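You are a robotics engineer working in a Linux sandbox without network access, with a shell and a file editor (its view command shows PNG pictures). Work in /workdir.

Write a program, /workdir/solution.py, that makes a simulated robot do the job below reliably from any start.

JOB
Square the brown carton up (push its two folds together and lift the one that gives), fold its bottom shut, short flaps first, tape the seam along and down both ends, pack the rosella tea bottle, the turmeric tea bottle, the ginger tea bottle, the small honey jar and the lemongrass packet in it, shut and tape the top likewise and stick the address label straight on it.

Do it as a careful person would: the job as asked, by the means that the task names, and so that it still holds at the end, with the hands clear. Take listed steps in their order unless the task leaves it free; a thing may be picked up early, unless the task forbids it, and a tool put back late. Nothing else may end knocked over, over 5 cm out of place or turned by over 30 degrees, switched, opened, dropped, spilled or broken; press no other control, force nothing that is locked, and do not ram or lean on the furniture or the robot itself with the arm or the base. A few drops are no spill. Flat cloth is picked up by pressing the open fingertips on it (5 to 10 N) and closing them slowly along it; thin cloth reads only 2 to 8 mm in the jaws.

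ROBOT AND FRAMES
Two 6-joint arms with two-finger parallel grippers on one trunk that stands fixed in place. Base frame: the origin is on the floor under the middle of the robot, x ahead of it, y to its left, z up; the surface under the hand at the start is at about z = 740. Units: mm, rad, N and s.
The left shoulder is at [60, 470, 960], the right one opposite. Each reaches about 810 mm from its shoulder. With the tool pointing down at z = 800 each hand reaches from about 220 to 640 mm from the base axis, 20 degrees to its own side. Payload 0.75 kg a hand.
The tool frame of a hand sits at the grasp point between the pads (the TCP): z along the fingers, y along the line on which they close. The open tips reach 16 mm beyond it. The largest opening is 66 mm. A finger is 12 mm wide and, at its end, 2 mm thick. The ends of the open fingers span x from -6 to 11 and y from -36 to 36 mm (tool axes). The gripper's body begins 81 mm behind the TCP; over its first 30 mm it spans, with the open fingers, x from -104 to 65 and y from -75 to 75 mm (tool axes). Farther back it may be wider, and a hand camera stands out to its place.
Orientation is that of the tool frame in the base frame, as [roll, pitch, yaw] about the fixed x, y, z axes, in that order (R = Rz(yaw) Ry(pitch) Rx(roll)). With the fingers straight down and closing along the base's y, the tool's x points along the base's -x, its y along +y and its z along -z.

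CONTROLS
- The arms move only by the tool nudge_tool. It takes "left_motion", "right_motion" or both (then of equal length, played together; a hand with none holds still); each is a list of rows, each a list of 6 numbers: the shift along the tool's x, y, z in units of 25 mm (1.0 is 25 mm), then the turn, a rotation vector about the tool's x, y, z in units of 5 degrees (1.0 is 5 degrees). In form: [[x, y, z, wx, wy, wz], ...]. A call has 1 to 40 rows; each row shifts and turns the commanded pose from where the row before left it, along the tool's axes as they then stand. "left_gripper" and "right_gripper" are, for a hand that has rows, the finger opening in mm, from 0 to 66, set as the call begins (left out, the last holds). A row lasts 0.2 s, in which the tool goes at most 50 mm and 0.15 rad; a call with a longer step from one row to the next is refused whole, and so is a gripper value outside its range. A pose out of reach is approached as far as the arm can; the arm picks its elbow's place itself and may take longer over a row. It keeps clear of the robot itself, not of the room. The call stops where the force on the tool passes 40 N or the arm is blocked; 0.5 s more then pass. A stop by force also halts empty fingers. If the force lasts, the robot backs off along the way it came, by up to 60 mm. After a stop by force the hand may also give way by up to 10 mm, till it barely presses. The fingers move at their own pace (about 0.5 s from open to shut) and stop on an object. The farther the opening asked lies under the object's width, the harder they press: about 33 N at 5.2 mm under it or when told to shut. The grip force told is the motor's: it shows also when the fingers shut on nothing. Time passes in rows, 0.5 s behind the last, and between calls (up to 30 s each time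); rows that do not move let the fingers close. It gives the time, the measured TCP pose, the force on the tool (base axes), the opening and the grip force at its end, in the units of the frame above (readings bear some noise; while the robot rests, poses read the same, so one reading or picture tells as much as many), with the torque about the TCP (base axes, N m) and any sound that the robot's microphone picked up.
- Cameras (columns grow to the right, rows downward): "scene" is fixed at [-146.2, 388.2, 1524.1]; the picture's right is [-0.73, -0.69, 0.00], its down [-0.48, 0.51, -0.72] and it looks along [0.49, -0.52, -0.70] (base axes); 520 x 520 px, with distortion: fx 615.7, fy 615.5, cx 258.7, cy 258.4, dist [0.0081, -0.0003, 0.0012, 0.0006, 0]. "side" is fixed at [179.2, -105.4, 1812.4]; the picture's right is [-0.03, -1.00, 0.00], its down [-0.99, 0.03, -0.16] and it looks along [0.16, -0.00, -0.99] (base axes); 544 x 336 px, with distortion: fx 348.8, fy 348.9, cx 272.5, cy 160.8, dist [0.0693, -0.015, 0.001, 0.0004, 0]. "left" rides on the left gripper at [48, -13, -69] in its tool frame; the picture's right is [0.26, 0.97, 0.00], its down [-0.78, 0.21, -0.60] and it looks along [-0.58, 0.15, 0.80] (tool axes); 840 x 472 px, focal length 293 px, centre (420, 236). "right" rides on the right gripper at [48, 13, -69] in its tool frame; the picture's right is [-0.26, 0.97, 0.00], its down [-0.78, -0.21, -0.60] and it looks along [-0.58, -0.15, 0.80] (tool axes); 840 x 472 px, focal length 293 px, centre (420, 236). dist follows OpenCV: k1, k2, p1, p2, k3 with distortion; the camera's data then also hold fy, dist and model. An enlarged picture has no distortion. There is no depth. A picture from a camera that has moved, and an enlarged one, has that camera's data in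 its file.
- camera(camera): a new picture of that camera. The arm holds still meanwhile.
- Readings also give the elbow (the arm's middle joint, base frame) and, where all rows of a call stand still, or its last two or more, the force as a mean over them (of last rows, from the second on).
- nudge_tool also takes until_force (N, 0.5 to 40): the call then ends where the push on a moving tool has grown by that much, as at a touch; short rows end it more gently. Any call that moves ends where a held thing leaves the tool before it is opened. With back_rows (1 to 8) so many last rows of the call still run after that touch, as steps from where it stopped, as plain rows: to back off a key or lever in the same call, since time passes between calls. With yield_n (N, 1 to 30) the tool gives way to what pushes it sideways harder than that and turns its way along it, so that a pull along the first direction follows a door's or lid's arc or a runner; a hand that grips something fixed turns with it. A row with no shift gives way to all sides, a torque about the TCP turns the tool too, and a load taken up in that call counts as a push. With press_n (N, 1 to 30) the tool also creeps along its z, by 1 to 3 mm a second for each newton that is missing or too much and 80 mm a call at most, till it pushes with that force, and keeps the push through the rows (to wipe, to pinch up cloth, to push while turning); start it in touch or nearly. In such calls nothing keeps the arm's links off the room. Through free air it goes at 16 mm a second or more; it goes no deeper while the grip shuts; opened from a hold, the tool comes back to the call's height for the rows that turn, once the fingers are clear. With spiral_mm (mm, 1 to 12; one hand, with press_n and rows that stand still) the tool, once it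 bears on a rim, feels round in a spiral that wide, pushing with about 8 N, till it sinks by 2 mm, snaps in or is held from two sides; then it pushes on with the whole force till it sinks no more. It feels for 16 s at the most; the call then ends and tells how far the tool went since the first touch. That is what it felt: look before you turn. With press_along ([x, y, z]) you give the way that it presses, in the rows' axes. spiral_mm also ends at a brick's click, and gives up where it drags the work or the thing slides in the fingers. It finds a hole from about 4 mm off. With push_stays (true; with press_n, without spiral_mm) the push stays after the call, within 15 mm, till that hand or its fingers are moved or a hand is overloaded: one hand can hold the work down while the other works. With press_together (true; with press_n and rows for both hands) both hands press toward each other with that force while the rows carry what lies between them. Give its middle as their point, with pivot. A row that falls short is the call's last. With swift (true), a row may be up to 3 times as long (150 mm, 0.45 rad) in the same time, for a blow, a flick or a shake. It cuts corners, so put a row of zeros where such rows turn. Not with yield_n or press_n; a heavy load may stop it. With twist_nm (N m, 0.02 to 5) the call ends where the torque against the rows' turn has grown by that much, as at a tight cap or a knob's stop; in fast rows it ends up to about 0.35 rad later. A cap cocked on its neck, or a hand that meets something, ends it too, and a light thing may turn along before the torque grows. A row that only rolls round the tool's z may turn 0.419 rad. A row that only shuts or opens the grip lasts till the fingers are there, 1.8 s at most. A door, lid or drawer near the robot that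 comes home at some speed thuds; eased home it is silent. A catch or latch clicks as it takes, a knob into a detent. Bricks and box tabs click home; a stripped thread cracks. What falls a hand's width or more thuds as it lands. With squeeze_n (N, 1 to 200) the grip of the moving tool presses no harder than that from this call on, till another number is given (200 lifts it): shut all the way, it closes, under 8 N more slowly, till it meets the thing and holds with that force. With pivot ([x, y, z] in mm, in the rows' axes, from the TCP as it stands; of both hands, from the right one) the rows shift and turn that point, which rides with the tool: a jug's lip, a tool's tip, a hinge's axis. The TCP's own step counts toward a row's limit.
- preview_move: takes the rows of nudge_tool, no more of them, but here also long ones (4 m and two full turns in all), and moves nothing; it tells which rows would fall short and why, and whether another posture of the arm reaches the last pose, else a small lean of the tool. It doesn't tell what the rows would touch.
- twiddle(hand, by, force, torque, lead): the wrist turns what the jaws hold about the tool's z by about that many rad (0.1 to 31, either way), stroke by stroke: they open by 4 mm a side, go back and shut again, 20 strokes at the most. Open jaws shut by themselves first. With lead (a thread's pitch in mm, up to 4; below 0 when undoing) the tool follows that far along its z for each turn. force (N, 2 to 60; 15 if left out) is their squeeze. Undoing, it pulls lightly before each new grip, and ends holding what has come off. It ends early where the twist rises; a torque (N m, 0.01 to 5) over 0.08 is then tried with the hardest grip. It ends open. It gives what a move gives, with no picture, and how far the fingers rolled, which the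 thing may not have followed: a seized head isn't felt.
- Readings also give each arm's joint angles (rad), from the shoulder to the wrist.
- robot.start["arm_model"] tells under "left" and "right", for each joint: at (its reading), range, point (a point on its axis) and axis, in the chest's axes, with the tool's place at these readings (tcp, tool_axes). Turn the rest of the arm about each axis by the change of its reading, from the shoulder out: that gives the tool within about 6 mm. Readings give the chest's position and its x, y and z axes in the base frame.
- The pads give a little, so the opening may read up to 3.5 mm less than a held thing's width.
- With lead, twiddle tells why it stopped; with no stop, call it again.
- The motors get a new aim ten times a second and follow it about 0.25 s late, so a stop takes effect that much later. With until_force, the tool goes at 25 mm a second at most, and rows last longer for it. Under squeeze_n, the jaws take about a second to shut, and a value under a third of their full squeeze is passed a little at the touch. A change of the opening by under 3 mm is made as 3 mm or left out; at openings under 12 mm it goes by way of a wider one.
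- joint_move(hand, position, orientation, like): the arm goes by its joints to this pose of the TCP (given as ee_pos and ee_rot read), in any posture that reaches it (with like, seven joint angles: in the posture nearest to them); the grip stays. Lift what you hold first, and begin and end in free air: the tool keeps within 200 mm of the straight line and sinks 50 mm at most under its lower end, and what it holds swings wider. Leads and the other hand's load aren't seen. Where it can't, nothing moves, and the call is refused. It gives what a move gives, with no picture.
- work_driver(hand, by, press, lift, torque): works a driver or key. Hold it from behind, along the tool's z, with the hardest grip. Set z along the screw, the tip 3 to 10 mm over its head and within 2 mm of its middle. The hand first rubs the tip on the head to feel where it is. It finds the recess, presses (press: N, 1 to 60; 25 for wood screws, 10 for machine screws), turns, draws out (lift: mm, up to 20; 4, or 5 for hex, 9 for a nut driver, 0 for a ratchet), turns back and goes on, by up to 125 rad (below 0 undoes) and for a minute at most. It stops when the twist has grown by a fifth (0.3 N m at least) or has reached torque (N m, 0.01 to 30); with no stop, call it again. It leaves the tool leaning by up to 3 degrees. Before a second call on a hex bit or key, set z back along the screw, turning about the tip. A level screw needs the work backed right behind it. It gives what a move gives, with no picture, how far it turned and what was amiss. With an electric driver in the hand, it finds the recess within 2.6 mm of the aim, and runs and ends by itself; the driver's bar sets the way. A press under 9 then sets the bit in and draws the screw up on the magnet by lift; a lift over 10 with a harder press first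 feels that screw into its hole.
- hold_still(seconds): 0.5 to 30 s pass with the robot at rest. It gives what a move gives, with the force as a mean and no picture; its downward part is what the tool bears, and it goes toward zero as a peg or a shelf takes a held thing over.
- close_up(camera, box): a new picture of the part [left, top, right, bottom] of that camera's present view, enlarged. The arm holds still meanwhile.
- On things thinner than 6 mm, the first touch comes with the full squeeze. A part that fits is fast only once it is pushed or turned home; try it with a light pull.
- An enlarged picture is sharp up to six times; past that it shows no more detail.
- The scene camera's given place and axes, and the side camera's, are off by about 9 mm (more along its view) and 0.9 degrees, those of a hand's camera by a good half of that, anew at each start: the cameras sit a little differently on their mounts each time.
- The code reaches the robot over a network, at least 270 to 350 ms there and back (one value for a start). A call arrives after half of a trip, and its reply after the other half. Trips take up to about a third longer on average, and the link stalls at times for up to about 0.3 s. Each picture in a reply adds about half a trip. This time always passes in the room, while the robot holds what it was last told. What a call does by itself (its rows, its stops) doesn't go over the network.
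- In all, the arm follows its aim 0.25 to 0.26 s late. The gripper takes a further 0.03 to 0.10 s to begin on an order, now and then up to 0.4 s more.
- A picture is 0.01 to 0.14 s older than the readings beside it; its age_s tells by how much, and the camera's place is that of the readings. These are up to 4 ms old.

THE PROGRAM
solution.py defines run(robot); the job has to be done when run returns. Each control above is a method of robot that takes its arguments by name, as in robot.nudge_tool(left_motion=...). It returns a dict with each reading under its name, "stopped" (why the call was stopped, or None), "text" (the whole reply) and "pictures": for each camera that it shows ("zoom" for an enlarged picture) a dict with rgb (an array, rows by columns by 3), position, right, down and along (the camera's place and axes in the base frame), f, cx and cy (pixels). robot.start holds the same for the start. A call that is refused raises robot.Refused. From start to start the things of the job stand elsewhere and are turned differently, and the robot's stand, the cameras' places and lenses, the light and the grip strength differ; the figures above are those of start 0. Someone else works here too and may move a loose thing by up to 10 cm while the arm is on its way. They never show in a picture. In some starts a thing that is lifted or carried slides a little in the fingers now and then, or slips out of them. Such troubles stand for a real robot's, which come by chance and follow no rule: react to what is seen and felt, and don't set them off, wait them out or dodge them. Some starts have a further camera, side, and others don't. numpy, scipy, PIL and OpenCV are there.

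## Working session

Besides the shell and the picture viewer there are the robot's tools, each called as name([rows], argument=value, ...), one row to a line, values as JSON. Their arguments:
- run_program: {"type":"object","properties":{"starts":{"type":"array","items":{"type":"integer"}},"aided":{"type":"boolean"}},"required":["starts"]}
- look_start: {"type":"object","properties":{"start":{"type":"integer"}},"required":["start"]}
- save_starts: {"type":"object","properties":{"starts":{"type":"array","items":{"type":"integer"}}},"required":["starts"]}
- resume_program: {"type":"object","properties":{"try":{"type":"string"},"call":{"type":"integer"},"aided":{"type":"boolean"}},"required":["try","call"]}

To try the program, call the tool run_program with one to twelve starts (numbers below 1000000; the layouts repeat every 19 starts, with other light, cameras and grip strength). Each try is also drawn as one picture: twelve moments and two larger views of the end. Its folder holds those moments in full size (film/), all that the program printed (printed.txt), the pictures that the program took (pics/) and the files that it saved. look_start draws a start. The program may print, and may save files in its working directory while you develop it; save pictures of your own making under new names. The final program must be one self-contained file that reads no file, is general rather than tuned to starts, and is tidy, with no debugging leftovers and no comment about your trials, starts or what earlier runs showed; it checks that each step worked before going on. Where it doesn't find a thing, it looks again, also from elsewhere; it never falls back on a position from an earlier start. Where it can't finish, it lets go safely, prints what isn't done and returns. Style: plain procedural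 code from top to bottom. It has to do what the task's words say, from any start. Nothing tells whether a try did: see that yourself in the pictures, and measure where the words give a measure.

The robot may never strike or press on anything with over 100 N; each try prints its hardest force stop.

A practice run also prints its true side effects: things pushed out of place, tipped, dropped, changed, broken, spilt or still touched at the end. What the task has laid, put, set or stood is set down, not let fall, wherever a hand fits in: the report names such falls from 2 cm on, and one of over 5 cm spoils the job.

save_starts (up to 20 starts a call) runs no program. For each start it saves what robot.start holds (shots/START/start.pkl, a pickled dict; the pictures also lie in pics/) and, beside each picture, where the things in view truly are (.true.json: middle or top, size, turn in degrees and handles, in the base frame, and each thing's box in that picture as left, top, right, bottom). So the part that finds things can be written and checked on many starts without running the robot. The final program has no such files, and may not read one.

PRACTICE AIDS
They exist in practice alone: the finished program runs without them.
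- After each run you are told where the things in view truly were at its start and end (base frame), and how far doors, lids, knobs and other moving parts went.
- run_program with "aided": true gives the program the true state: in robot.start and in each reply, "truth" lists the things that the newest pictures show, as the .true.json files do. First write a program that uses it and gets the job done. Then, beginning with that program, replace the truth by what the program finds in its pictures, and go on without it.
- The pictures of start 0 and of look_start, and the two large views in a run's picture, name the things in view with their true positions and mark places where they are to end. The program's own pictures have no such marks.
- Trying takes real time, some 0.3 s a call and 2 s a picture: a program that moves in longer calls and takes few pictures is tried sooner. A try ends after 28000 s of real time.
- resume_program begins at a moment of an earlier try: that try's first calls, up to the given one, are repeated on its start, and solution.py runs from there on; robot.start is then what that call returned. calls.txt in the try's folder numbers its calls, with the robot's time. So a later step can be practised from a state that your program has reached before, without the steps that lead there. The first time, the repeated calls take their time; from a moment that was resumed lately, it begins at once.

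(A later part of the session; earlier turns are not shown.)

```bash
cd /workdir/dev; cat gun.py e26.py e27.py dbg.py res.py
```

```text
NOSE=np.array([153.5,-17,-29.]); ROLLER=np.array([141.5,-50.5,0])
def gunK():
    """true gun frame (x handle->nose, y away from travel) from truth + closing axis"""
    g=truth('tape gun'); y=-tool('right')[:3,1]
    h=at(G['frame'],g['handles'][0]); x=np.array(g['centre'])-h; x=unit(x-(x@y)*y)
    return pose(g['centre'],np.column_stack([x,y,np.cross(x,y)]))
def inhand(tag=''):
    if not truth('tape gun'): return print(tag,'gun unseen')
    D=inv(gunK())@tool('right'); print(tag,'tcp in gun',D[:3,3],'beta %.1f'%deg(math.atan2(-D[2,2],D[0,2])),'roller',at(gunK(),ROLLER)); return D
def pick_gun(beta=50,gx=-64,home=(400,-450)):
    travel(right=pose([380,-470,950],down(0)),grip=66); snap('tmp','right')
    g=truth('tape gun'); yaw=rad(g['yaw'])
    K=pose(g['centre'],Rz(yaw)); R=down(yaw+math.pi); p=at(K,[gx,-17,-4])
    swing('right',pose(p+[0,0,70],R)); mv('right',pose(p,R),step=10); st('at',['right'])
    rel('right',[0,0,0],grip=0,rest=4); st('grip',['right'])
    nose=at(K,NOSE); ax=K[:3,1]
    def T(a,turn=0,up=0):
        q=nose+rotv(ax,rad(a))@(p-nose); q[:2]=p[:2]+(np.array(home)-p[:2])*min(1,a/62)
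        return pose(q+[0,0,up],Rz(turn)@rotv(ax,rad(max(0,a-90+beta)))@R)
    for A in ((10,20,30,90-beta),(50,62)):
        mv('right',[T(a) for a in A],step=12); snap('tmp','right'); st(A[-1],['right']); inhand()
    G['load']['right']=(4.5,Ry(rad(beta))@[0,0,85])
    turn=(rad(240)-yaw)%(2*math.pi)
    if joints('right')[5]*SIGN6>0: turn-=2*math.pi
    mv('right',[T(64,0,30)]+[T(64+26*k/8,turn*k/8,30+8*k) for k in range(1,9)],step=20); snap('tmp','right'); st('up',['right']); G['D']=inhand()
    zoom('zg',at(tool('right'),[50,0,50]),200); snap('g1','right')
SIGN6=-1
def gun_at(B,y,z,psi,x=0):
    K=B@pose([x,y,z],Rx(-rad(psi))@np.column_stack([-Z,-Y,-X]))@pose(-ROLLER)
    return K@G['D']
SEEN=set()
def rs(B,tag):
    snap('tmp','right'); s=f"{tag} F={(B[:3,:3].T@force('right')).round()} g={gap('right'):.0f}"
    if truth('tape gun'):
        K=inv(B)@gunK(); s+=f" roller={at(K,ROLLER)} psi={deg(math.atan2(-K[1,0],-K[2,0])):.0f} side={deg(math.asin(K[0,0])):.1f}"
    s+=f" e={B[:3,:3].T@(at(tool('right'),G['point']['right'])-at(G['aim']['right'],G['point']['right']))}"
    now=G['now']
    for k in now:
        if not k.startswith(("left","right","chest")) and k not in("text","time_s","truth","pictures") and now[k]: s+=f" <{k}: {str(now[k])[:150]}>"
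    print(s)
    for n,t in truth().items():
        if 'tape' in n and 'gun' not in n: print('   ',t)
def roll(B,ws,F=(0,0),tag='',**k):
    mv('right',[gun_at(B,*w) for w in ws],push=B[:3,:3]@[0,F[0],F[1]],**{'step':6,**k}); rs(B,f'{ws[-1]}')
def regauge():
    snap('tmp','right'); D=inhand()
    if D is not None and np.linalg.norm(D[:3,3]-G['D'][:3,3])<30: G['D']=D
    G['point']['right']=at(inv(G['D']),ROLLER)
def side_hold(B,y=-10,F=12):
    R=B[:3,:3]@down(rad(200),rad(40))
    def T(z): return pose(at(B,[52,y,z])-R@[4,0,16],R)
    rel('left',[0,0,0],rest=2); rel('left',[0,20,35],step=10); snap('tmp','side'); cs('left off')
    mv('left',T(30),grip=0); mv('left',T(2),step=5); mv('left',T(2),push=[0,0,-F],rest=3); st('side',['left'])
def roller(B): return at(inv(B)@tool('right'),G['point']['right'])
def both(B,ws,F,hold=14,**k):
    f=B[:3,:3]@[0,F[0],F[1]]
    move(right=[gun_at(B,*w) for w in ws],left=G['aim']['left'],push={'right':f,'left':[-0.7*f[0],-0.7*f[1],-hold]},**{'step':6,**k}); rs(B,f'{ws[-1]} fk={roller(B)}')
def seam(B,N=6):
    both(B,[(-135,-58,-5),(-125,-58,-5)],(0,0),step=4)
    both(B,[(-125,-58,-5)],(N,0),rest=3); wall=roller(B)[1]
    both(B,[(-125,-4,-5)],(N,0),step=5)
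    both(B,[(-121,8,-4)],(N,-1),step=2)
    for y,z in((-114,11),(-107,13),(-100,15),(-95,18)):
        both(B,[(y,z,-2)],(4.5,-4),step=2)
        if roller(B)[1]>wall+24: break
    y=roller(B)[1]
    both(B,[(y+5,13,0)],(0.5,-8),step=8)
    both(B,[(-50,13,0)],(0.5,-8))
    side_hold(B)
    both(B,[(10,13,0)],(0.5,-8)); top=roller(B)[2]
    both(B,[(50,13,25),(90,13,52)],(0.5,-7),turn=0.05)
    for y in (112,120,126,132):
        both(B,[(y,13,52)],(0,-7),step=3)
        if roller(B)[2]<top-5: break
    both(B,[(126,-2,52)],(-2,-4),step=2)
    both(B,[(125,-12,52)],(-N,0),step=3)
    both(B,[(125,-60,52)],(-N,0),step=5)
    both(B,[(125,-60,44)],(-N,0),turn=0.03)
    both(B,[(127,-60,36)],(-5,0),turn=0.03)
    both(B,[(150,-60,36)],(0,0))
def inspect(B,n=''):
    mv('right',[gun_at(B,150,60,25),gun_at(B,-60,80,0,-150)],step=25)
    rel('left',[0,0,0],rest=2); rel('left',[0,30,40],step=10)
    snap('tmp','side'); cs('free')
    snap('i1'+n,'right')
    zoom('i2'+n,at(B,[0,0,0]),140,'side'); travel(left=pose([330,480,950],down(rad(0)))); zoom('i3'+n,at(B,[0,0,-30]),160)
def run(robot):
    resume(robot); B=BOX()
    def go(ws,F,**k):
        P={h:[flap_tip(B,s*Y,111.5,3.5,rad(p),r,Ry(rad(14 if s>0 else -8))@edge_on(s*Y,rad(l),s*X),0,8) for p,r,l in ws] for h,s in HANDS}
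        move(**{h:[p[0] for p in P[h]] for h in P},push={h:P[h][-1][1]*F for h in P},step=6,**k); st(f's{ws[-1]}'); cs()
    def release():
        go([(110,52,15),(95,52,15)],0); go([(80,52,15),(60,52,15)],0)
    mv('left',shifted(G['aim']['left'],[0,60,10])); swing('left',shifted(flap_tip(B,Y,111.5,3.5,rad(60),52,Ry(rad(8))@edge_on(Y,rad(15),X))[0],[0,30,45]))
    go([(60,52,15)],0)
    go([(90,52,15),(110,52,15),(130,50,12)],4)
    call('hold_still',seconds=25); st(); cs('held')
    release()
    go([(90,52,15),(110,52,15),(130,48,10),(145,44,4)],5); look('z1',B[:3,3])
    go([(130,48,10)],2); release()
    go([(90,52,15),(110,52,15),(130,48,10),(145,44,4),(160,40,0)],6)
    go([(170,40,-1)],8); look('z2',B[:3,3])
    go([(145,44,4),(130,48,10)],2); release()
    move(**{h:shifted(G['aim'][h],B[:3,:3]@[0,s*30,0]+[0,s*40,60]) for h,s in HANDS}); look('z4',B[:3,3])
def run(robot):
    resume(robot); snap('tmp','side'); B=BOX(); print(B[:3,3])
    G['D'][1,3]=-17; G['point']['right']=at(inv(G['D']),ROLLER)
    travel(right=gun_at(B,-170,-50,-5)); regauge()
    seam(B); inspect(B)
_log=open("log.txt","w")
_print=print
def print(*a):
    _print(*a,file=_log,flush=True)
import time, pickle, json
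np.set_printoptions(precision=1, suppress=True, linewidth=200)
def snap(name, cam="scene", box=None):
    r = call("close_up", camera=cam, box=box) if box else call("camera", camera=cam)
    p = r["pictures"]["zoom" if box else cam]
    cv2.imwrite(name + ".png", p["rgb"][:, :, ::-1])
    json.dump(dict({k: (v.tolist() if hasattr(v, "tolist") else v) for k, v in p.items() if k != "rgb"}, camera=cam, truth=r.get("truth"), now={k: v for k, v in G["now"].items() if k.startswith(("left", "right"))}), open(name + ".json", "w"))
    return p
def truth(name=None):
    d = {t["name"]: dict(t) for t in G["last"].get("truth", [])}
    F = G.get("frame", np.eye(4))
    for t in d.values():
        for k in ("centre", "top"):
            if t.get(k) is not None and np.ndim(t[k]) == 1: t[k] = at(F, t[k]).round(1)
        if t.get("yaw") is not None: t["yaw"] = round(t["yaw"] + deg(math.atan2(F[1, 0], F[0, 0])), 1)
    return d if name is None else d.get(name) or next((t for n, t in d.items() if n.endswith(name)), None)
def st(tag="", hands=("left", "right")):
    s = f"{tag} t={G['now']['time_s']:.0f}"
    for h in hands:
        T = tool(h); C = G["aim"][h]
        s += f" |{h[0]} {T[:3,3].round().astype(int)} e={T[:3,3]-C[:3,3]} F={force(h).round().astype(int)} g={gap(h):.0f}"
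    if G["now"]["stopped"]: s += " STOP " + str(G["now"]["stopped"])[:90]
    extra=[k for k in G["now"] if not k.startswith(("left_","right_","chest","left joints","right joints","stop")) and k not in("stopped","text","time_s","truth","pictures","arm_model")]
    for k in extra: s+=f" <{k}: {G['now'][k]}>"
    print(s)
def cs(tag=""):
    d = truth(); s = tag
    c = d.get("brown carton")
    if c: s += f" C={np.array(c['centre']).astype(int)} {c['yaw']:g}/{c['tilt']}"
    for n, t in sorted(d.items()):
        if "now" in t and t["now"] and "back wall" not in n:
            w = n.split()[2:]
            s += " " + w[0][0] + w[1][0] + f"={t['now']:g}"
    print(s)

def handview(name, hand, cam="scene", r=130, back=90):
    zoom(name, at(tool(hand), [0, 0, -back]), r, cam)
def zoom(name, P, r=200, cam="scene"):
    c = CAMS.get(cam) or snap("tmp", cam)
    if cam in ("scene", "side"): CAMS[cam] = c
    d = np.asarray(P) - c["position"]; z = d @ c["along"]
    u = c["cx"] + c["f"] * (d @ c["right"]) / z; v = c["cy"] + c["f"] * (d @ c["down"]) / z
    H, W = c["rgb"].shape[:2]; k = min(c["f"] * r / z, H / 2); kw = k * W / H
    u = np.clip(u, kw, W - kw); v = np.clip(v, k, H - k)
    return snap(name, cam, [int(u - kw), int(v - k), int(u + kw), int(v + k)])
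CAMS = {}
REC = []
_call = call
def call(name, **args):
    if REC: REC[-1]["G"] = state()
    r = _call(name, **args)
    REC.append({"name": name, "args": args, "reply": {k: v for k, v in r.items() if k not in ("pictures", "text")}})
    return r

def state():
    import copy
    return copy.deepcopy({k: v for k, v in G.items() if k not in ("robot", "now", "last")})

def resume(robot):
    import base64
    g,now=pickle.loads(base64.b64decode(b'gASVOhcAAAAAAAB9lCiMA2NtZJR9lCiMBGxlZnSUjBZudW1weS5fY29yZS5tdWx0aWFycmF5lIwMX3JlY29uc3RydWN0lJOUjAVudW1weZSMB25kYXJyYXmUk5RLAIWUQwFilIeUUpQoSwFLBEsEhpRoB4wFZHR5cGWUk5SMAmY4lImIh5RSlChLA4wBPJROTk5K/////0r/////SwB0lGKJQ4Bo9FJHUunOv8zmjizjw+0/szCzkPSy0T8oxVLFS9JyQK41FFBaN+k/VW2NsKes1j+qup66xhzgv0iNQia/p1nA4kEYiFcf4r9uasfcx6i4Pxfhnj9sMeq/d222T57NjEAAAAAAAAAAAAAAAAAAAAAAAAAAAAAAAAAAAAAAAADwP5R0lGKMBXJpZ2h0lGgGaAlLAIWUaAuHlFKUKEsBSwRLBIaUaBOJQ4DjuS3y7lbRv+G7ZGC7Pey/JIoebD2Z2D/uVLChL+x4QGQpvL/zPOK/0sRocZgB3j96L55e7pflP3Cd/JPiAXzAP+CphdHS6L8Yt/R1aI2iv+gbxJgbKeS/tCjfi6SakEAAAAAAAAAAAAAAAAAAAAAAAAAAAAAAAAAAAAAAAADwP5R0lGJ1jANhaW2UfZQoaANoBmgJSwCFlGgLh5RSlChLAUsESwSGlGgTiUOAUDy0oECq1L+vr0VZuATtP0RcfoMMV9E/qTq7oPnAc0BAE6XRujrmP00CDyLv+do/ZOWw2Ban4r/U6vkakq1awB4WPFK3keS/IgnCXZ3Zkrw5UM+ib4Pov1d53XWfHo5AAAAAAAAAAAAAAAAAAAAAAAAAAAAAAAAAAAAAAAAA8D+UdJRiaBhoBmgJSwCFlGgLh5RSlChLAUsESwSGlGgTiUOAHxY8UreR1L+pTFjoerbrvz1Qz6Jvg9g/AAAAAAAAeUD8hOpwPtDhvwIAAAAAAOA/CRFj46865T///////x98wDlQz6Jvg+i/1q/bO8B2oTwbFjxSt5HkvwAAAAAAbpBAAAAAAAAAAAAAAAAAAAAAAAAAAAAAAAAAAAAAAAAA8D+UdJRidYwDd2F5lH2UKGgDaAZoCUsAhZRoC4eUUpQoSwFLBoWUaBCMAmY4lImIh5RSlChLA2gUTk5OSv////9K/////0sAdJRiiUMwAAAAAAAA8D8AAAAAAADwPwAAAAAAAPA/AAAAAAAA8L8AAAAAAADwvwAAAAAAAPA/lHSUYmgYaAZoCUsAhZRoC4eUUpQoSwFLBoWUaBOJQzAAAAAAAADwvwAAAAAAAPA/AAAAAAAA8L8AAAAAAADwPwAAAAAAAPA/AAAAAAAA8L+UdJRidYwEcHVzaJR9lChoA2gGaAlLAIWUaAuHlFKUKEsBSwOFlGg1iUMYAAAAAAAAAAAAAAAAAAAAAAAAAAAAADDAlHSUYmgYaAZoCUsAhZRoC4eUUpQoSwFLA4WUaBOJQxgAAAAAAAAAAAAAAAAAAAAAAAAAAAAAAACUdJRidYwEbG9hZJR9lChoA05oGEdAEgAAAAAAAGgGaAlLAIWUaAuHlFKUKEsBSwOFlGgTiUMYRqsdIkhHUEAAAAAAAAAAAF/NN3mHUUtAlHSUYoaUdYwEemVyb5R9lChoA2gGaAlLAIWUaAuHlFKUKEsBSwaFlGgQjAJmOJSJiIeUUpQoSwNoFE5OTkr/////Sv////9LAHSUYolDMFUYWwhyUKK/dF5jl6jear9kkpGzsKddP/FjzF1LyLc/N1SM8zehgL+C4seYu5aAP5R0lGJoGGgGaAlLAIWUaAuHlFKUKEsBSwaFlGheiUMwGOyGbYsySz8BNbVsrS9iP6yt2F92T16/lPYGX5hMRT+NnIU97fCXvw2reCPzyJ8/lHSUYnWMBW1vdW50lH2UKGgDaAZoCUsAhZRoC4eUUpQoSwFLBoWUaF6JQzDhfyvZsZEAQKgY5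29C4QpAR+aRPxg4HMAFqKlla31xv5T2Bl+YTHU/A5Xx7zMuPD+UdJRiaBhoBmgJSwCFlGgLh5RSlChLAUsGhZRoXolDMI5Yi08BMNY/uB6F61E4AcB2Tx4Wai0bwKbydoTTgne/oDcVqTC2QD9ZNJ2dDI5yP5R0lGKMBXNjZW5llGgGaAlLAIWUaAuHlFKUKEsBSwaFlGheiUMwrd12obnO8L+Vmj3QClwgwCO+E7NeDMU/AKlNnNzvkL8tQxzr4jYaPxWMSuoENFG/lHSUYowEc2lkZZRoBmgJSwCFlGgLh5RSlChLAUsGhZRoXolDMLNBJhk5CwNA8S4X8Z2Y0z/DDfj8MCIQwJT2Bl+YTEU/EjElkuhlZD/5Zpsb0xOGv5R0lGJ1jAVmcmFtZZRoBmgJSwCFlGgLh5RSlChLAUsESwSGlGheiUOAELssOhn/7z9CI3wKr2GOvwAAAAAAAAAAAOzu/uyrAkBCI3wKr2GOPxC7LDoZ/+8/AAAAAAAAAAAAAqz1NpcXwAAAAAAAAAAAAAAAAAAAAAAAAAAAAADwPwAAAAAAAAAAAAAAAAAAAAAAAAAAAAAAAAAAAAAAAAAAAAAAAAAA8D+UdJRijAJBMJRoBmgJSwCFlGgLh5RSlChLAUsDhZRoXolDGNM8mld3jnZAGq7Psg+QZsD8QXOyozCHQJR0lGKMAkMwlGgGaAlLAIWUaAuHlFKUKEsBSwOFlGheiUMYRXJ9J30Ad0DkMyyT2n5lwEAQ7z0RN4dAlHSUYowBRJRoBmgJSwCFlGgLh5RSlChLAUsESwSGlGgTiUOALMa1cQUS6D+nLdk93JCXPKxJPOj+FeU/KCVF8ZyLUMAvSlTjQdGLvAIAAAAAAPC/xVShoyoJm7xg9B9VwD00wK1JPOj+FeU/xwNqq3CNLjwuxrVxBRLov6Ct2+qNIBbAAAAAAAAAAAAAAAAAAAAAAAAAAAAAAAAAAAAAAAAA8D+UdJRidX2UKIwHc3RvcHBlZJROjAZ0aW1lX3OUR0Bw7mZmZmZmjAtsZWZ0X2VlX3Bvc5RdlChHQHK4AAAAAABHwF0GZmZmZmZHQI4czMzMzM1ljAtsZWZ0X2VlX3JvdJRdlChHQAggxJul41RHP+ZFocrAgxJHP/2ZmZmZmZpljBJsZWZ0X2NvbnRhY3RfZm9yY2WUXZQoRz/TMzMzMzMzR8AaZmZmZmZmR0A9szMzMzMzZYwLbGVmdF9tb21lbnSUXZQoRz/VHrhR64UfR7/Sj1wo9cKPRz/Y9cKPXCj2ZYwPbGVmdF9maW5nZXJfZ2FwlEdAUGAAAAAAAIwQbGVmdF9ncmFzcF9mb3JjZZRHAAAAAAAAAACMEWxlZnRfam9pbnQgYW5nbGVzlF2UKEc/80OVgQYk3Uc/4iTdLxqfvkcAAAAAAAAAAEc/841P3ztkWke/vXCj1wo9cUc/5O2RaHKwIUc/mJN0vGp++mWMCmxlZnRfZWxib3eUXZQoR0Bg/MzMzMzNR0BxEAAAAAAAR0CSdGZmZmZmZYwMcmlnaHRfZWVfcG9zlF2UKEdAeKszMzMzM0fAe/ZmZmZmZkdAkHQAAAAAAGWMDHJpZ2h0X2VlX3JvdJRdlChHwAkMSbpeNT9HP+vfO2RaHKxHwABmZmZmZmZljBNyaWdodF9jb250YWN0X2ZvcmNllF2UKEfAEZmZmZmZmkdADMzMzMzMzUfAFzMzMzMzM2WMDHJpZ2h0X21vbWVudJRdlChHv7mZmZmZmZpHP4R64UeuFHtHv7mZmZmZmZpljBByaWdodF9maW5nZXJfZ2FwlEdANbMzMzMzM4wRcmlnaHRfZ3Jhc3BfZm9yY2WUR0BAgAAAAAAAjBJyaWdodF9qb2ludCBhbmdsZXOUXZQoR7/ZysCDEm6YR7/KXjU/fO2RRwAAAAAAAAAAR0AAeNT987ZGRz/s7ZFocrAhRz/1ItDlYEGJR7/764UeuFHsZYwLcmlnaHRfZWxib3eUXZQoR0BMgAAAAAAAR8B9UZmZmZmaR0CTyAAAAAAAZYwubGVmdCBqb2ludHMgYWxsb3cgYSB0dXJuIGFib3V0IHRoZSB0b29sJ3MgeiBvZpRdlChHQAe8an752yNHwAe8an752yNljA5jaGVzdCBwb3NpdGlvbpRdlChHv9mZmZmZmZpHP7mZmZmZmZpHQI4AzMzMzM1ljApjaGVzdCBheGVzlF2UKF2UKEc/8AAAAAAAAEcAAAAAAAAAAEc/Ojbi6xxDLWVdlChHAAAAAAAAAABHP/AAAAAAAABHvyo24uscQy1lXZQoR786NuLrHEMtRz8qNuLrHEMtRz/wAAAAAAAAZWWMBXRydXRolF2UKH2UKIwEbmFtZZSMDGJyb3duIGNhcnRvbpSMBmNlb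nRyZZRdlChHQHHwAAAAAABHwGdgAAAAAABHQIuIAAAAAABljARzaXpllF2UKEdAa4AAAAAAAEdAYGAAAAAAAEdAEAAAAAAAAGWMA3lhd5RHwECAAAAAAACMBHRpbHSUS1qMCmZvb3RfdG9wX3qUXZQoR0CJgAAAAAAAR0CNmAAAAAAAZXV9lChoy4wScm9zZWxsYSB0ZWEgYm90dGxllGjNXZQoR0B6UAAAAAAAR0BxYAAAAAAAR0CI2AAAAAAAZWjPXZQoR0BDgAAAAAAAR0BDgAAAAAAAR0BbwAAAAAAAZWjRR0BcQAAAAAAAaNJLAGjTXZQoR0CHIAAAAAAAR0CKmAAAAAAAZXV9lChoy4wTYnJvd24gY2FydG9uIGluc2lkZZSMA3RvcJRdlChHQHSAAAAAAABHwF7AAAAAAABHQI1oAAAAAABlaM9dlChHQGoAAAAAAABHQGFAAAAAAABlaNFHwECAAAAAAAB1fZQoaMuME3R1cm1lcmljIHRlYSBib3R0bGWUaM1dlChHQG7gAAAAAABHQGaAAAAAAABHQIjYAAAAAABlaM9dlChHQEOAAAAAAABHQEOAAAAAAABHQFvAAAAAAABlaNFHwFcAAAAAAABo0ksAaNNdlChHQIcgAAAAAABHQIqYAAAAAABldX2UKGjLjBFnaW5nZXIgdGVhIGJvdHRsZZRozV2UKEdAb2AAAAAAAEdAb+AAAAAAAEdAiNgAAAAAAGVoz12UKEdAQ4AAAAAAAEdAQ4AAAAAAAEdAW8AAAAAAAGVo0UfAWoAAAAAAAGjSSwBo012UKEdAhyAAAAAAAEdAipgAAAAAAGV1fZQoaMuMD3NtYWxsIGhvbmV5IGphcpRozV2UKEdAc8AAAAAAAEdAYYAAAAAAAEdAiCAAAAAAAGVoz12UKEdASQAAAAAAAEdASQAAAAAAAEdAUAAAAAAAAGVo0UdAVgAAAAAAAGjSSwBo012UKEdAhyAAAAAAAEdAiSAAAAAAAGV1fZQoaMuMEWxlbW9uZ3Jhc3MgcGFja2V0lGjNXZQoR0B04AAAAAAAR0BwMAAAAAAAR0CIEAAAAAAAZWjPXZQoR0BUAAAAAAAAR0BGgAAAAAAAR0BOAAAAAAAAZWjRR0BVwAAAAAAAaNJLAGjTXZQoR0CHIAAAAAAAR0CJAAAAAAAAZXV9lChoy4wNYWRkcmVzcyBsYWJlbJRozV2UKEdAfeAAAAAAAEdAZeAAAAAAAEdAiXgAAAAAAGVoz12UKEdAUwAAAAAAAEdAXIAAAAAAAEcAAAAAAAAAAGVo0UfAVoAAAAAAAGjSSwBo012UKEdAiXAAAAAAAEdAiYAAAAAAAGV1fZQoaMuMHWJyb3duIGNhcnRvbiBsZWZ0IGJvdHRvbSBmbGFwlGjNXZQoR0BwwAAAAAAAR8BVgAAAAAAAR0CNcAAAAAAAZYwHaGFuZGxlc5RdlF2UKEdAcyAAAAAAAEfAVMAAAAAAAEdAjXAAAAAAAGVhjAVtb3Zlc5SMBXR1cm5zlIwEYXhpc5RdlChHP+KPXCj1wo9HP+o9cKPXCj1HAAAAAAAAAABljAVwaXZvdJRdlChHQG2gAAAAAABHwFAAAAAAAABHQI14AAAAAABljANub3eUR0BWxmZmZmZmjAlzaHV0X29wZW6UXZQoR0BWgAAAAAAARwAAAAAAAAAAZXV9lChoy4weYnJvd24gY2FydG9uIGZyb250IGJvdHRvbSBmbGFwlGjNXZQoR0BzMAAAAAAAR8BjYAAAAAAAR0CNmAAAAAAAZWj7XZRdlChHQHJgAAAAAABHwFvAAAAAAABHQI2YAAAAAABlYWj+jAV0dXJuc5RqAAEAAF2UKEe/6uFHrhR64Uc/4UeuFHrhSEcAAAAAAAAAAGVqAgEAAF2UKEdAcfAAAAAAAEfAZ2AAAAAAAEdAjZgAAAAAAGVqBAEAAEdAVpMzMzMzM2oFAQAAXZQoR0BWgAAAAAAARwAAAAAAAAAAZXV9lChoy4wdYnJvd24gY2FydG9uIGJhY2sgYm90dG9tIGZsYXCUaM1dlChHQHYwAAAAAABHwFeAAAAAAABHQI2YAAAAAABlaPtdlF2UKEdAdxAAAAAAAEfAYUAAAAAAAEdAjZgAAAAAAGVhaP6MBXR1cm5zlGoAAQAAXZQoRz/q4UeuFHrhR7/hR64UeuFIRwAAAAAAAAAAZWoCAQAAXZQoR0B3cAAAAAAAR8BPAAAAAAAAR0CNmAAAAAAAZWoEAQAAR0BWmZmZmZmaagUBAABdlChHQFaAAAAAAABHAAAAAAAAAABldX2UKGjLjA1ibHVlIHRhcGUgZ3VulGjNXZQoR0B5UAAAAAAAR8B9AAAAAAAAR0CO2AAAAAAAZWjPXZQoR0BzMAAAA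AAAR0BfQAAAAAAAR0BNAAAAAAAAZWjRR0BZAAAAAAAAaNJLW2jTXZQoR0CKAAAAAAAAR0CR1AAAAAAAZWj7XZRdlChHQHhgAAAAAABHwHyQAAAAAABHQJDgAAAAAABlYXV9lChoy4weYnJvd24gY2FydG9uIHJpZ2h0IGJvdHRvbSBmbGFwlGjNXZQoR0B4oAAAAAAAR8BkYAAAAAAAR0CNcAAAAAAAZWj7XZRdlChHQHZAAAAAAABHwGTAAAAAAABHQI1gAAAAAABlYWj+jAV0dXJuc5RqAAEAAF2UKEe/4o9cKPXCj0e/6j1wo9cKPUcAAAAAAAAAAGVqAgEAAF2UKEdAepAAAAAAAEfAZyAAAAAAAEdAjXgAAAAAAGVqBAEAAEdAVxMzMzMzM2oFAQAAXZQoR0BWgAAAAAAARwAAAAAAAAAAZXV9lChoy4wWYnJvd24gY2FydG9uIGxlZnQgd2FsbJRozV2UKEdAbaAAAAAAAEfAUAAAAAAAAEdAi4gAAAAAAGVo/owFdHVybnOUagABAABdlChHAAAAAAAAAABHAAAAAAAAAABHP/AAAAAAAABlagIBAABdlChHQHGgAAAAAABHwBAAAAAAAABHQIuIAAAAAABlagQBAABHQFXgAAAAAABqBQEAAF2UKEdAVoAAAAAAAEcAAAAAAAAAAGV1fZQoaMuMFmJyb3duIGNhcnRvbiBiYWNrIHdhbGyUaM1dlChHQHdwAAAAAABHwE8AAAAAAABHQIuIAAAAAABlaP6MBXR1cm5zlGoAAQAAXZQoRwAAAAAAAAAARwAAAAAAAAAARz/wAAAAAAAAZWoCAQAAXZQoR0B9MAAAAAAAR8BewAAAAAAAR0CLiAAAAAAAZWoEAQAAR0BXIAAAAAAAagUBAABdlChHQFaAAAAAAABHAAAAAAAAAABldX2UKGjLjBdicm93biBjYXJ0b24gcmlnaHQgd2FsbJRozV2UKEdAepAAAAAAAEfAZyAAAAAAAEdAi4gAAAAAAGVo/owFdHVybnOUagABAABdlChHAAAAAAAAAABHAAAAAAAAAABHP/AAAAAAAABlagIBAABdlChHQHfAAAAAAABHwG6gAAAAAABHQIuIAAAAAABlagQBAABHQFXgAAAAAABqBQEAAF2UKEdAVoAAAAAAAEcAAAAAAAAAAGV1ZXWGlC4='))
    G.update(g); G["robot"]=robot; G["last"]=robot.start; G["now"]=robot.start if "left_ee_pos" in robot.start else now
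```

```bash
cd /workdir; ls; cat dev/cam.py dev/cal.py dev/cals.py dev/tail.py dev/mkres.py dev/dry.py dev/log dev/off.py; cut -c1-200 dev/e14.py
```

```text
__pycache__
dev
pics
runs
shots
solution.py
start0


def small(x):
    return pose(x[:3], Rot.from_rotvec(x[3:6]).as_matrix())


def camera_pose(view, zero, mount):
    camera, T = view["camera"], view["given"]
    if camera in SHOULDER:
        T = fk(camera, view["q"] + zero[camera])[0] @ view["in tool"]
    return T @ small(mount[camera])


def as_view(camera, p):
    R = Rot.from_matrix(np.column_stack([p["right"], p["down"], p["along"]])).as_matrix()
    view = {"camera": camera, "rgb": np.ascontiguousarray(p["rgb"]), "given": pose(p["position"], R),
            "K": np.array([[p["f"], 0, p["cx"]], [0, p.get("fy", p["f"]), p["cy"]], [0, 0, 1.0]]),
            "dist": np.array(p.get("dist", np.zeros(5)), float)}
    if camera in SHOULDER:
        view["q"] = read_joints(camera)
        view["in tool"] = inv(fk(camera, view["q"])[0]) @ view["given"]
    view["T"] = camera_pose(view, G["zero"], G["mount"])
    return view


def picture(camera, box=None):
    if box is None:
        return as_view(camera, call("camera", camera=camera)["pictures"][camera])
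    return as_view(camera, call("close_up", camera=camera, box=box)["pictures"]["zoom"])


def project(view, points):
    d = at(inv(view["T"]), points)
    depth = np.maximum(d[..., 2], 1e-3)
    x, y = np.clip(d[..., 0] / depth, -2, 2), np.clip(d[..., 1] / depth, -2, 2)
    k1, k2, p1, p2, k3 = view["dist"]
    r = np.minimum(x * x + y * y, 1.5)
    s = 1 + r * (k1 + r * (k2 + r * k3))
    x, y = x * s + 2 * p1 * x * y + p2 * (r + 2 * x * x), y * s + p1 * (r + 2 * y * y) + 2 * p2 * x * y
    K = view["K"]
    return np.stack([K[0, 2] + K[0, 0] * x, K[1, 2] + K[1, 1] * y], -1)


def rays(view, pixels):
    """Unit rays in the camera's axes."""
    flat = cv2.undistortPoints(np.asarray(pixels, float).reshape(-1, 1, 2), view["K"], view["dist"])[:, 0]
    d = np.c_[flat, np.ones(len(flat))]
    return d / np.linalg.norm(d, axis=1, keepdims=True)


def close_view(camera, point, radius):
    """An enlarged picture of a fixed camera round a point."""
    view = G["fixed"][camera]
    rows_, columns = view["rgb"].shape[:2]
    u, v = project(view, point)
    h = min(view["K"][0, 0] * radius / at(inv(view["T"]), point)[2], rows_ / 2)
    w = h * columns / rows_
    u, v = np.clip(u, w, columns - w), np.clip(v, h, rows_ - h)
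    return picture(camera, [int(u - w), int(v - h), int(u + w), int(v + h)])


def features(view):
    grey = cv2.cvtColor(view["rgb"], cv2.COLOR_RGB2GRAY)
    lit = (cv2.GaussianBlur(grey, (0, 0), 4) > 70).astype(np.uint8)
    points, d = cv2.SIFT_create(1500, contrastThreshold=0.02, enable_precise_upscale=True).detectAndCompute(grey, lit)
    if len(points) < 2:
        return np.zeros((0, 3)), np.zeros((0, 128))
    return rays(view, [p.pt for p in points]), np.sqrt(d / (d.sum(1, keepdims=True) + 1e-6))


def matches(views):
    """Rows of two views' numbers and the rays along which they see the same spot."""
    found = [features(v) for v in views]
    out = []
    for i, (rays_a, a) in enumerate(found):
        for j, (rays_b, b) in enumerate(found[:i]):
            if len(a) and len(b) and np.linalg.norm(views[i]["T"][:3, 3] - views[j]["T"][:3, 3]) > 40:
                alike = a @ b.T
                n, k = np.arange(len(a)), alike.argmax(1)
                best, mutual = alike[n, k], alike.argmax(0)[k] == n
                alike[n, k] = 0
                good = mutual & (1 - best < 0.64 * (1 - alike.max(1)))
                out.append(np.c_[np.tile([i, j], (good.sum(), 1)), rays_a[good], rays_b[k[good]]])
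    return np.vstack(out)


def corrections(x):
    """Joint zeros and camera mounts for 36 unknowns, each in units of its likely size."""
    x = x.reshape(6, 6)
    zero = {h: x[i] * np.radians([1.0, 0.6, 0.6, 3, 3, 3]) for i, h in enumerate(SHOULDER)}
    size = {"left": 0.5, "right": 0.5, "scene": 1, "side": 1}
    return zero, {c: x[2 + i] * np.repeat([8, rad(0.8)], 3) * k for i, (c, k) in enumerate(size.items())}


def misses(views, pairs, x):
    """By what angle each pair of rays fails to meet, and whether they meet ahead of both cameras."""
    T = np.array([camera_pose(v, *corrections(x)) for v in views])
    A, B = T[pairs[:, 0].astype(int)], T[pairs[:, 1].astype(int)]
    a, b = np.einsum("nij,nj->ni", A[:, :3, :3], pairs[:, 2:5]), np.einsum("nij,nj->ni", B[:, :3, :3], pairs[:, 5:8])
    base = B[:, :3, 3] - A[:, :3, 3]
    na, nb, c = np.cross(base, a), np.cross(base, b), np.cross(a, b)
    depth = np.minimum((nb * c).sum(1), (na * c).sum(1)) / ((c * c).sum(1) + 1e-12)
    return (na * b).sum(1) / np.sqrt((na ** 2 + nb ** 2).sum(1)), depth > 150


def adjust(views):
    """Find the joints' zeros and the cameras' mounts under which all views agree; returns how many rays agree."""
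    x, pairs = np.zeros(36), matches(views)
    miss, ahead = misses(views, pairs, x)
    pairs = pairs[ahead & (np.abs(miss) < 0.15)]
    for scale in (0.05, 0.03, 0.02, 0.012, 0.008, 0.005, 0.003, 0.002, 0.002, 0.0015, 0.0015, 0.0015):
        miss, ahead = misses(views, pairs, x)
        weight = ahead / (1 + (miss / scale) ** 2) / scale / 2
        J = np.array([(misses(views, pairs, x + d)[0] - miss) / 1e-3 for d in np.eye(36) * 1e-3]).T * weight[:, None]
        x -= np.linalg.solve(J.T @ J + np.eye(36), J.T @ (weight * miss) + x)
    G["zero"], G["mount"] = corrections(x)
    for view in views:
        view["T"] = camera_pose(view, G["zero"], G["mount"])
    return int((np.abs(misses(views, pairs, x)[0]) < 0.003).sum())
CAL={14: ({'left': [-0.03577, -0.00328, 0.00181, 0.0929, -0.00812, 0.0081], 'right': [0.00083, 0.00222, -0.00185, 0.00065, -0.02338, 0.03104]}, {'left': [2.07114, 3.35999, -7.05478, -0.00427, 0.0052, 0.00043], 'right': [0.34668, -2.1525, -6.79435, -0.00574, 0.00051, 0.00453], 'scene': [-1.05047, -8.17977, 0.16444, -0.01654, 0.0001, -0.00105], 'side': [2.38048, 0.30619, -4.03339, 0.00065, 0.00249, -0.01078]}, (4, -0.5, 0.85, 363, -115)), 0: ({'left': [-0.01133, 0.009, -0.0041, -0.03112, 0.06312, -0.02733], 'right': [-0.00546, -0.00238, -0.0035, 0.0693, -0.0182, 0.00838]}, {'left': [-1.02377, -3.81881, 5.26763, 0.00408, -0.00369, -0.00317], 'right': [3.45837, 2.37468, 11.58066, -0.01343, 0.00134, 4e-05], 'scene': [7.27948, -2.52826, -13.05375, -0.00254, -0.00438, -0.02308], 'side': [-7.62794, -1.34122, 2.02194, 0.01601, -0.00472, -0.01637]}, (-1.8, 8.8, 0.83, 400, 0)), 10: ({'left': [0.04693, 0.01402, -0.01464, -0.0775, -0.05207, 0.02834], 'right': [-0.02375, 0.00329, -0.004, 0.00541, 0.04082, -0.03552]}, {'left': [2.39932, -1.08541, -0.10896, 0.00281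, 0.00206, 0.00095], 'right': [4.72751, 0.37129, -0.6613, -0.00209, 0.00085, -8e-05], 'scene': [-21.8334, 8.58643, -16.47084, -0.00571, 0.00643, 0.01865], 'side': [-6.06249, 6.62376, -2.31588, 0.01013, 0.00261, 0.02787]}, (0, 0, 0, 0, 0)), 5: ({'left': [-0.00882, 0.00962, -0.00603, 0.01308, 0.04544, 0.02409], 'right': [0.00224, 0.00202, 0.00382, 0.00076, 0.01759, 0.03952]}, {'left': [10.91215, -0.92789, -2.12503, -0.00046, -0.0092, -0.0097], 'right': [0.90271, 3.09193, -3.18542, 0.00475, 0.00295, 0.00103], 'scene': [-7.17714, -10.28346, -9.36829, 0.00342, -0.01185, -0.00752], 'side': [2.98264, 4.01711, 2.57619, 0.00572, 0.00231, -0.00199]}, (0, 0, 0, 0, 0))}
def cached(layout):
    z,m,(dx,dy,yaw,cx,cy)=CAL[layout]
    G["zero"]={k:np.array(v) for k,v in z.items()}; G["mount"]={k:np.array(v) for k,v in m.items()}
    G["frame"]=pose([cx+dx,cy+dy,0],Rz(rad(yaw)))@pose([-cx,-cy,0])
    for h in SHOULDER: G["aim"][h]=tool(h)

_run = run
def run(robot):
    try:
        _run(robot)
    except Exception:
        import traceback
        print([l.strip()[:150] for l in traceback.format_exc().splitlines() if not set(l)<=set(" ~^") and 'File' not in l][3:], G.get("why"))
    if REC: REC[-1]["G"] = state()
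    pickle.dump(REC, open("rec.pkl", "wb"))
#!/usr/bin/env python3
"""mkres.py run start call -> res.py holding the program's state after that call of that try"""
import sys,pickle,base64,glob
run,start,n=map(int,sys.argv[1:4])
d=glob.glob(f'/workdir/runs/{run:03d}_start{start}*')[0]
R=pickle.load(open(d+'/rec.pkl','rb'))
total=len(open(d+'/calls.txt').read().strip().splitlines())
i=n-1-(total-len(R))
print(d,'calls',total,'rec',len(R),'index',i,R[i]['name'])
assert i>=0
now=next((r['reply'] for r in R[i::-1] if 'left_ee_pos' in r['reply']),None)
open('/workdir/dev/res.py','w').write(f'''
def resume(robot):
    import base64
    g,now=pickle.loads(base64.b64decode({base64.b64encode(pickle.dumps((R[i]['G'],now)))!r}))
    G.update(g); G["robot"]=robot; G["last"]=robot.start; G["now"]=robot.start if "left_ee_pos" in robot.start else now
''')
#!/usr/bin/env python3
"""dry.py [run start call | start]: kinematic dry run of ../solution.py with frozen truth"""
import sys,pickle,glob,os,numpy as np,json,runpy
sys.path.insert(0,'/workdir/dev')
from lib import *
a=list(map(int,sys.argv[1:]))
class R:
    class Refused(Exception): pass
    def __init__(s):
        st=a[1] if len(a)==3 else a[0]
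        try: s0=pickle.load(open(f'/workdir/shots/{st}/start.pkl','rb'))
        except FileNotFoundError: s0=pickle.load(open(f'/workdir/shots/{st%19}/start.pkl','rb'))
        s.pics=s0['pictures']; s.now={k:v for k,v in s0.items() if k!='pictures'}; s.truth={}
        from lay import things
        s.truth=things(st%19); s.truth.setdefault('blue tape gun',{'name':'blue tape gun','centre':[372.,-471,769],'yaw':10.,'tilt':0,'handles':[[283.,-504,769]]}); s.start=dict(s0,truth=list(s.truth.values()))
        if len(a)==3:
            d=glob.glob(f'/workdir/runs/{a[0]:03d}_start{a[1]}')[0]; REC=pickle.load(open(d+'/rec.pkl','rb'))
            i=a[2]-1-(len(open(d+'/calls.txt').read().strip().splitlines())-len(REC))
            for r in REC[:i+1]:
                if 'left_ee_pos' in r['reply']: s.now=dict(r['reply'])
                s.truth.update({t['name']:t for t in r['reply'].get('truth',[])})
            s.start=dict(s.now,truth=list(s.truth.values()))
        s.T={h:pose(s.now[h+'_ee_pos'],Rot.from_euler('xyz',s.now[h+'_ee_rot']).as_matrix()) for h in SHOULDER}
        if len(a)==3: s.T=dict(REC[i]['G']['cmd'])
        s.q={h:np.delete(np.array(s.now[h+'_joint angles']),2) for h in SHOULDER}; s.n=0
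    def reply(s,dt):
        s.n+=1; r=s.now=dict(s.now,stopped=None,truth=list(s.truth.values())); r['time_s']+=dt
        for h in SHOULDER:
            r[h+'_ee_pos']=list(s.T[h][:3,3]); r[h+'_ee_rot']=list(Rot.from_matrix(s.T[h][:3,:3]).as_euler('xyz')); r[h+'_joint angles']=list(np.insert(s.q[h],2,0))
        return r
    def nudge_tool(s,**k):
        for h in SHOULDER:
            for row in k.get(h+'_motion',[]):
                n=len(k[h+'_motion']); row=np.array(row)
                if np.linalg.norm(row[:3])>2 or np.linalg.norm(row[3:])*rad(5)>0.15: print('DRY: row too long',row)
                s.T[h]=s.T[h]@pose(row[:3]*25,Rot.from_rotvec(row[3:]*rad(5)).as_matrix())
                q=follow(h,[s.T[h]],s.q[h],0)
                if q is None: print('DRY: unreachable',h,s.T[h][:3,3].round())
                else: s.q[h]=q[0]
            if h+'_gripper' in k: s.now[h+'_finger_gap']=k[h+'_gripper']
        return s.reply(1+0.2*n)
    def joint_move(s,hand,position,orientation,like):
        s.T[hand]=pose(position,Rot.from_euler('xyz',orientation).as_matrix()); s.q[hand]=np.delete(like,2); return s.reply(3)
    def hold_still(s,seconds): return s.reply(seconds)
    def camera(s,camera): return {'pictures':{camera:s.pics[camera]},'truth':list(s.truth.values())}
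    def close_up(s,camera,box): return {'pictures':{'zoom':s.pics[camera]},'truth':list(s.truth.values())}
os.makedirs('/tmp/dry',exist_ok=True); r=R(); os.chdir('/tmp/dry')
m=runpy.run_path('/workdir/solution.py'); m['run'](r)
L=open('log.txt').read().splitlines(); print('dry: calls',r.n,'time %.0f'%r.now['time_s'],'| last:',L[-1][:500] if L else '')
#!/bin/sh
# log [run|-] [start]
r=$1; [ -z "$r" -o "$r" = - ] && r=$(ls /workdir/runs | sort -n | tail -1 | cut -d_ -f1)
for d in /workdir/runs/$(printf %03d $(expr $r + 0))_start${2:-*}; do echo "## $d"; cat $d/log.txt | sed 's/  */ /g; s/\[ /[/g; s/ \]/]/g'; done
"""offline helpers: the program's modules in one namespace + saved pictures as views"""
import glob,json,pickle,sys,time,os
for _f in ('lib.py','cam.py','cal.py','see.py'):
    if os.path.exists('/workdir/dev/'+_f): exec(compile(open('/workdir/dev/'+_f).read(),_f,'exec'))
np.set_printoptions(precision=2,suppress=True,linewidth=200)
from lay import things
def loadview(f,cam=None):
    p=json.load(open(f+'.json')); p['rgb']=cv2.imread(f+'.png')[:,:,::-1]; n=os.path.basename(f)
    cam=cam or p.get('camera') or ('scene' if 'scene' in n else 'side' if 'side' in n else 'left' if n[0]=='l' else 'right')
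    G['now']=p.get('now'); v=as_view(cam,p); v['name']=n; v['truth']=p.get('truth'); return v
def tourviews(d):
    names=[os.path.basename(f)[:-5] for f in sorted(glob.glob(d+'/*.json'))]
    return [loadview(d+'/'+n) for n in names if n!='tmp' and not(n[:5] in('scene','side0','side1') and not n.endswith('15'))]
def rect(v,T,xs,ys,s=2,grid=0):
    x,y=np.meshgrid(np.arange(xs[0],xs[1],1/s),np.arange(ys[1],ys[0],-1/s))
    uv=project(v,at(T,np.stack([x,y,0*x],-1))).astype(np.float32)
    return cv2.remap(v['rgb'],uv[...,0],uv[...,1],cv2.INTER_CUBIC)
def show(ims,c=3,f='/tmp/a.png'):
    h=max(i.shape[0] for i in ims); w=max(i.shape[1] for i in ims)
    ims=[np.pad(i if i.ndim==3 else np.dstack([i]*3),((0,h-i.shape[0]),(0,w-i.shape[1]),(0,0))) for i in ims]
    c=min(c,len(ims)); ims+=[ims[0]*0]*(-len(ims)%c)
    cv2.imwrite(f,np.vstack([np.hstack(ims[i:i+c]) for i in range(0,len(ims),c)])[:,:,::-1])
TOUR={'left': [[0.68, -0.02, 1.79, -0.0, 1.37, 0.16], [1.12, 0.3, 0.87, 0.07, 2.04, 0.69], [-0.26, 0.4, 1.69, 0.63, 1.96, -0.51], [1.22, 0.1, 0.98, -0.69, 1.53, -2.04], [1.07, 0.07, 2.42, -1.96, 0.99,
def run(robot):
    begin(robot)
    for h in TOUR: swing(h,fk(h,np.array(TOUR[h][0]))[0])
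    for i in range(len(TOUR['left'])):
        if i: travel(**{h:fk(h,np.array(TOUR[h][i]))[0] for h in TOUR})
        st(i)
        if i<19:
            snap(f'l{i:02d}','left'); snap(f'r{i:02d}','right')
        if i in (0,5,9,15):
            snap(f'scene{i:02d}','scene'); snap(f'side{i:02d}','side')
        if i==15:
            for c in('scene','side'):
                zoom(f'z{c}A',[650,-200,850],300,c); zoom(f'z{c}B',[400,50,770],300,c); zoom(f'z{c}C',[380,-400,750],300,c)
```

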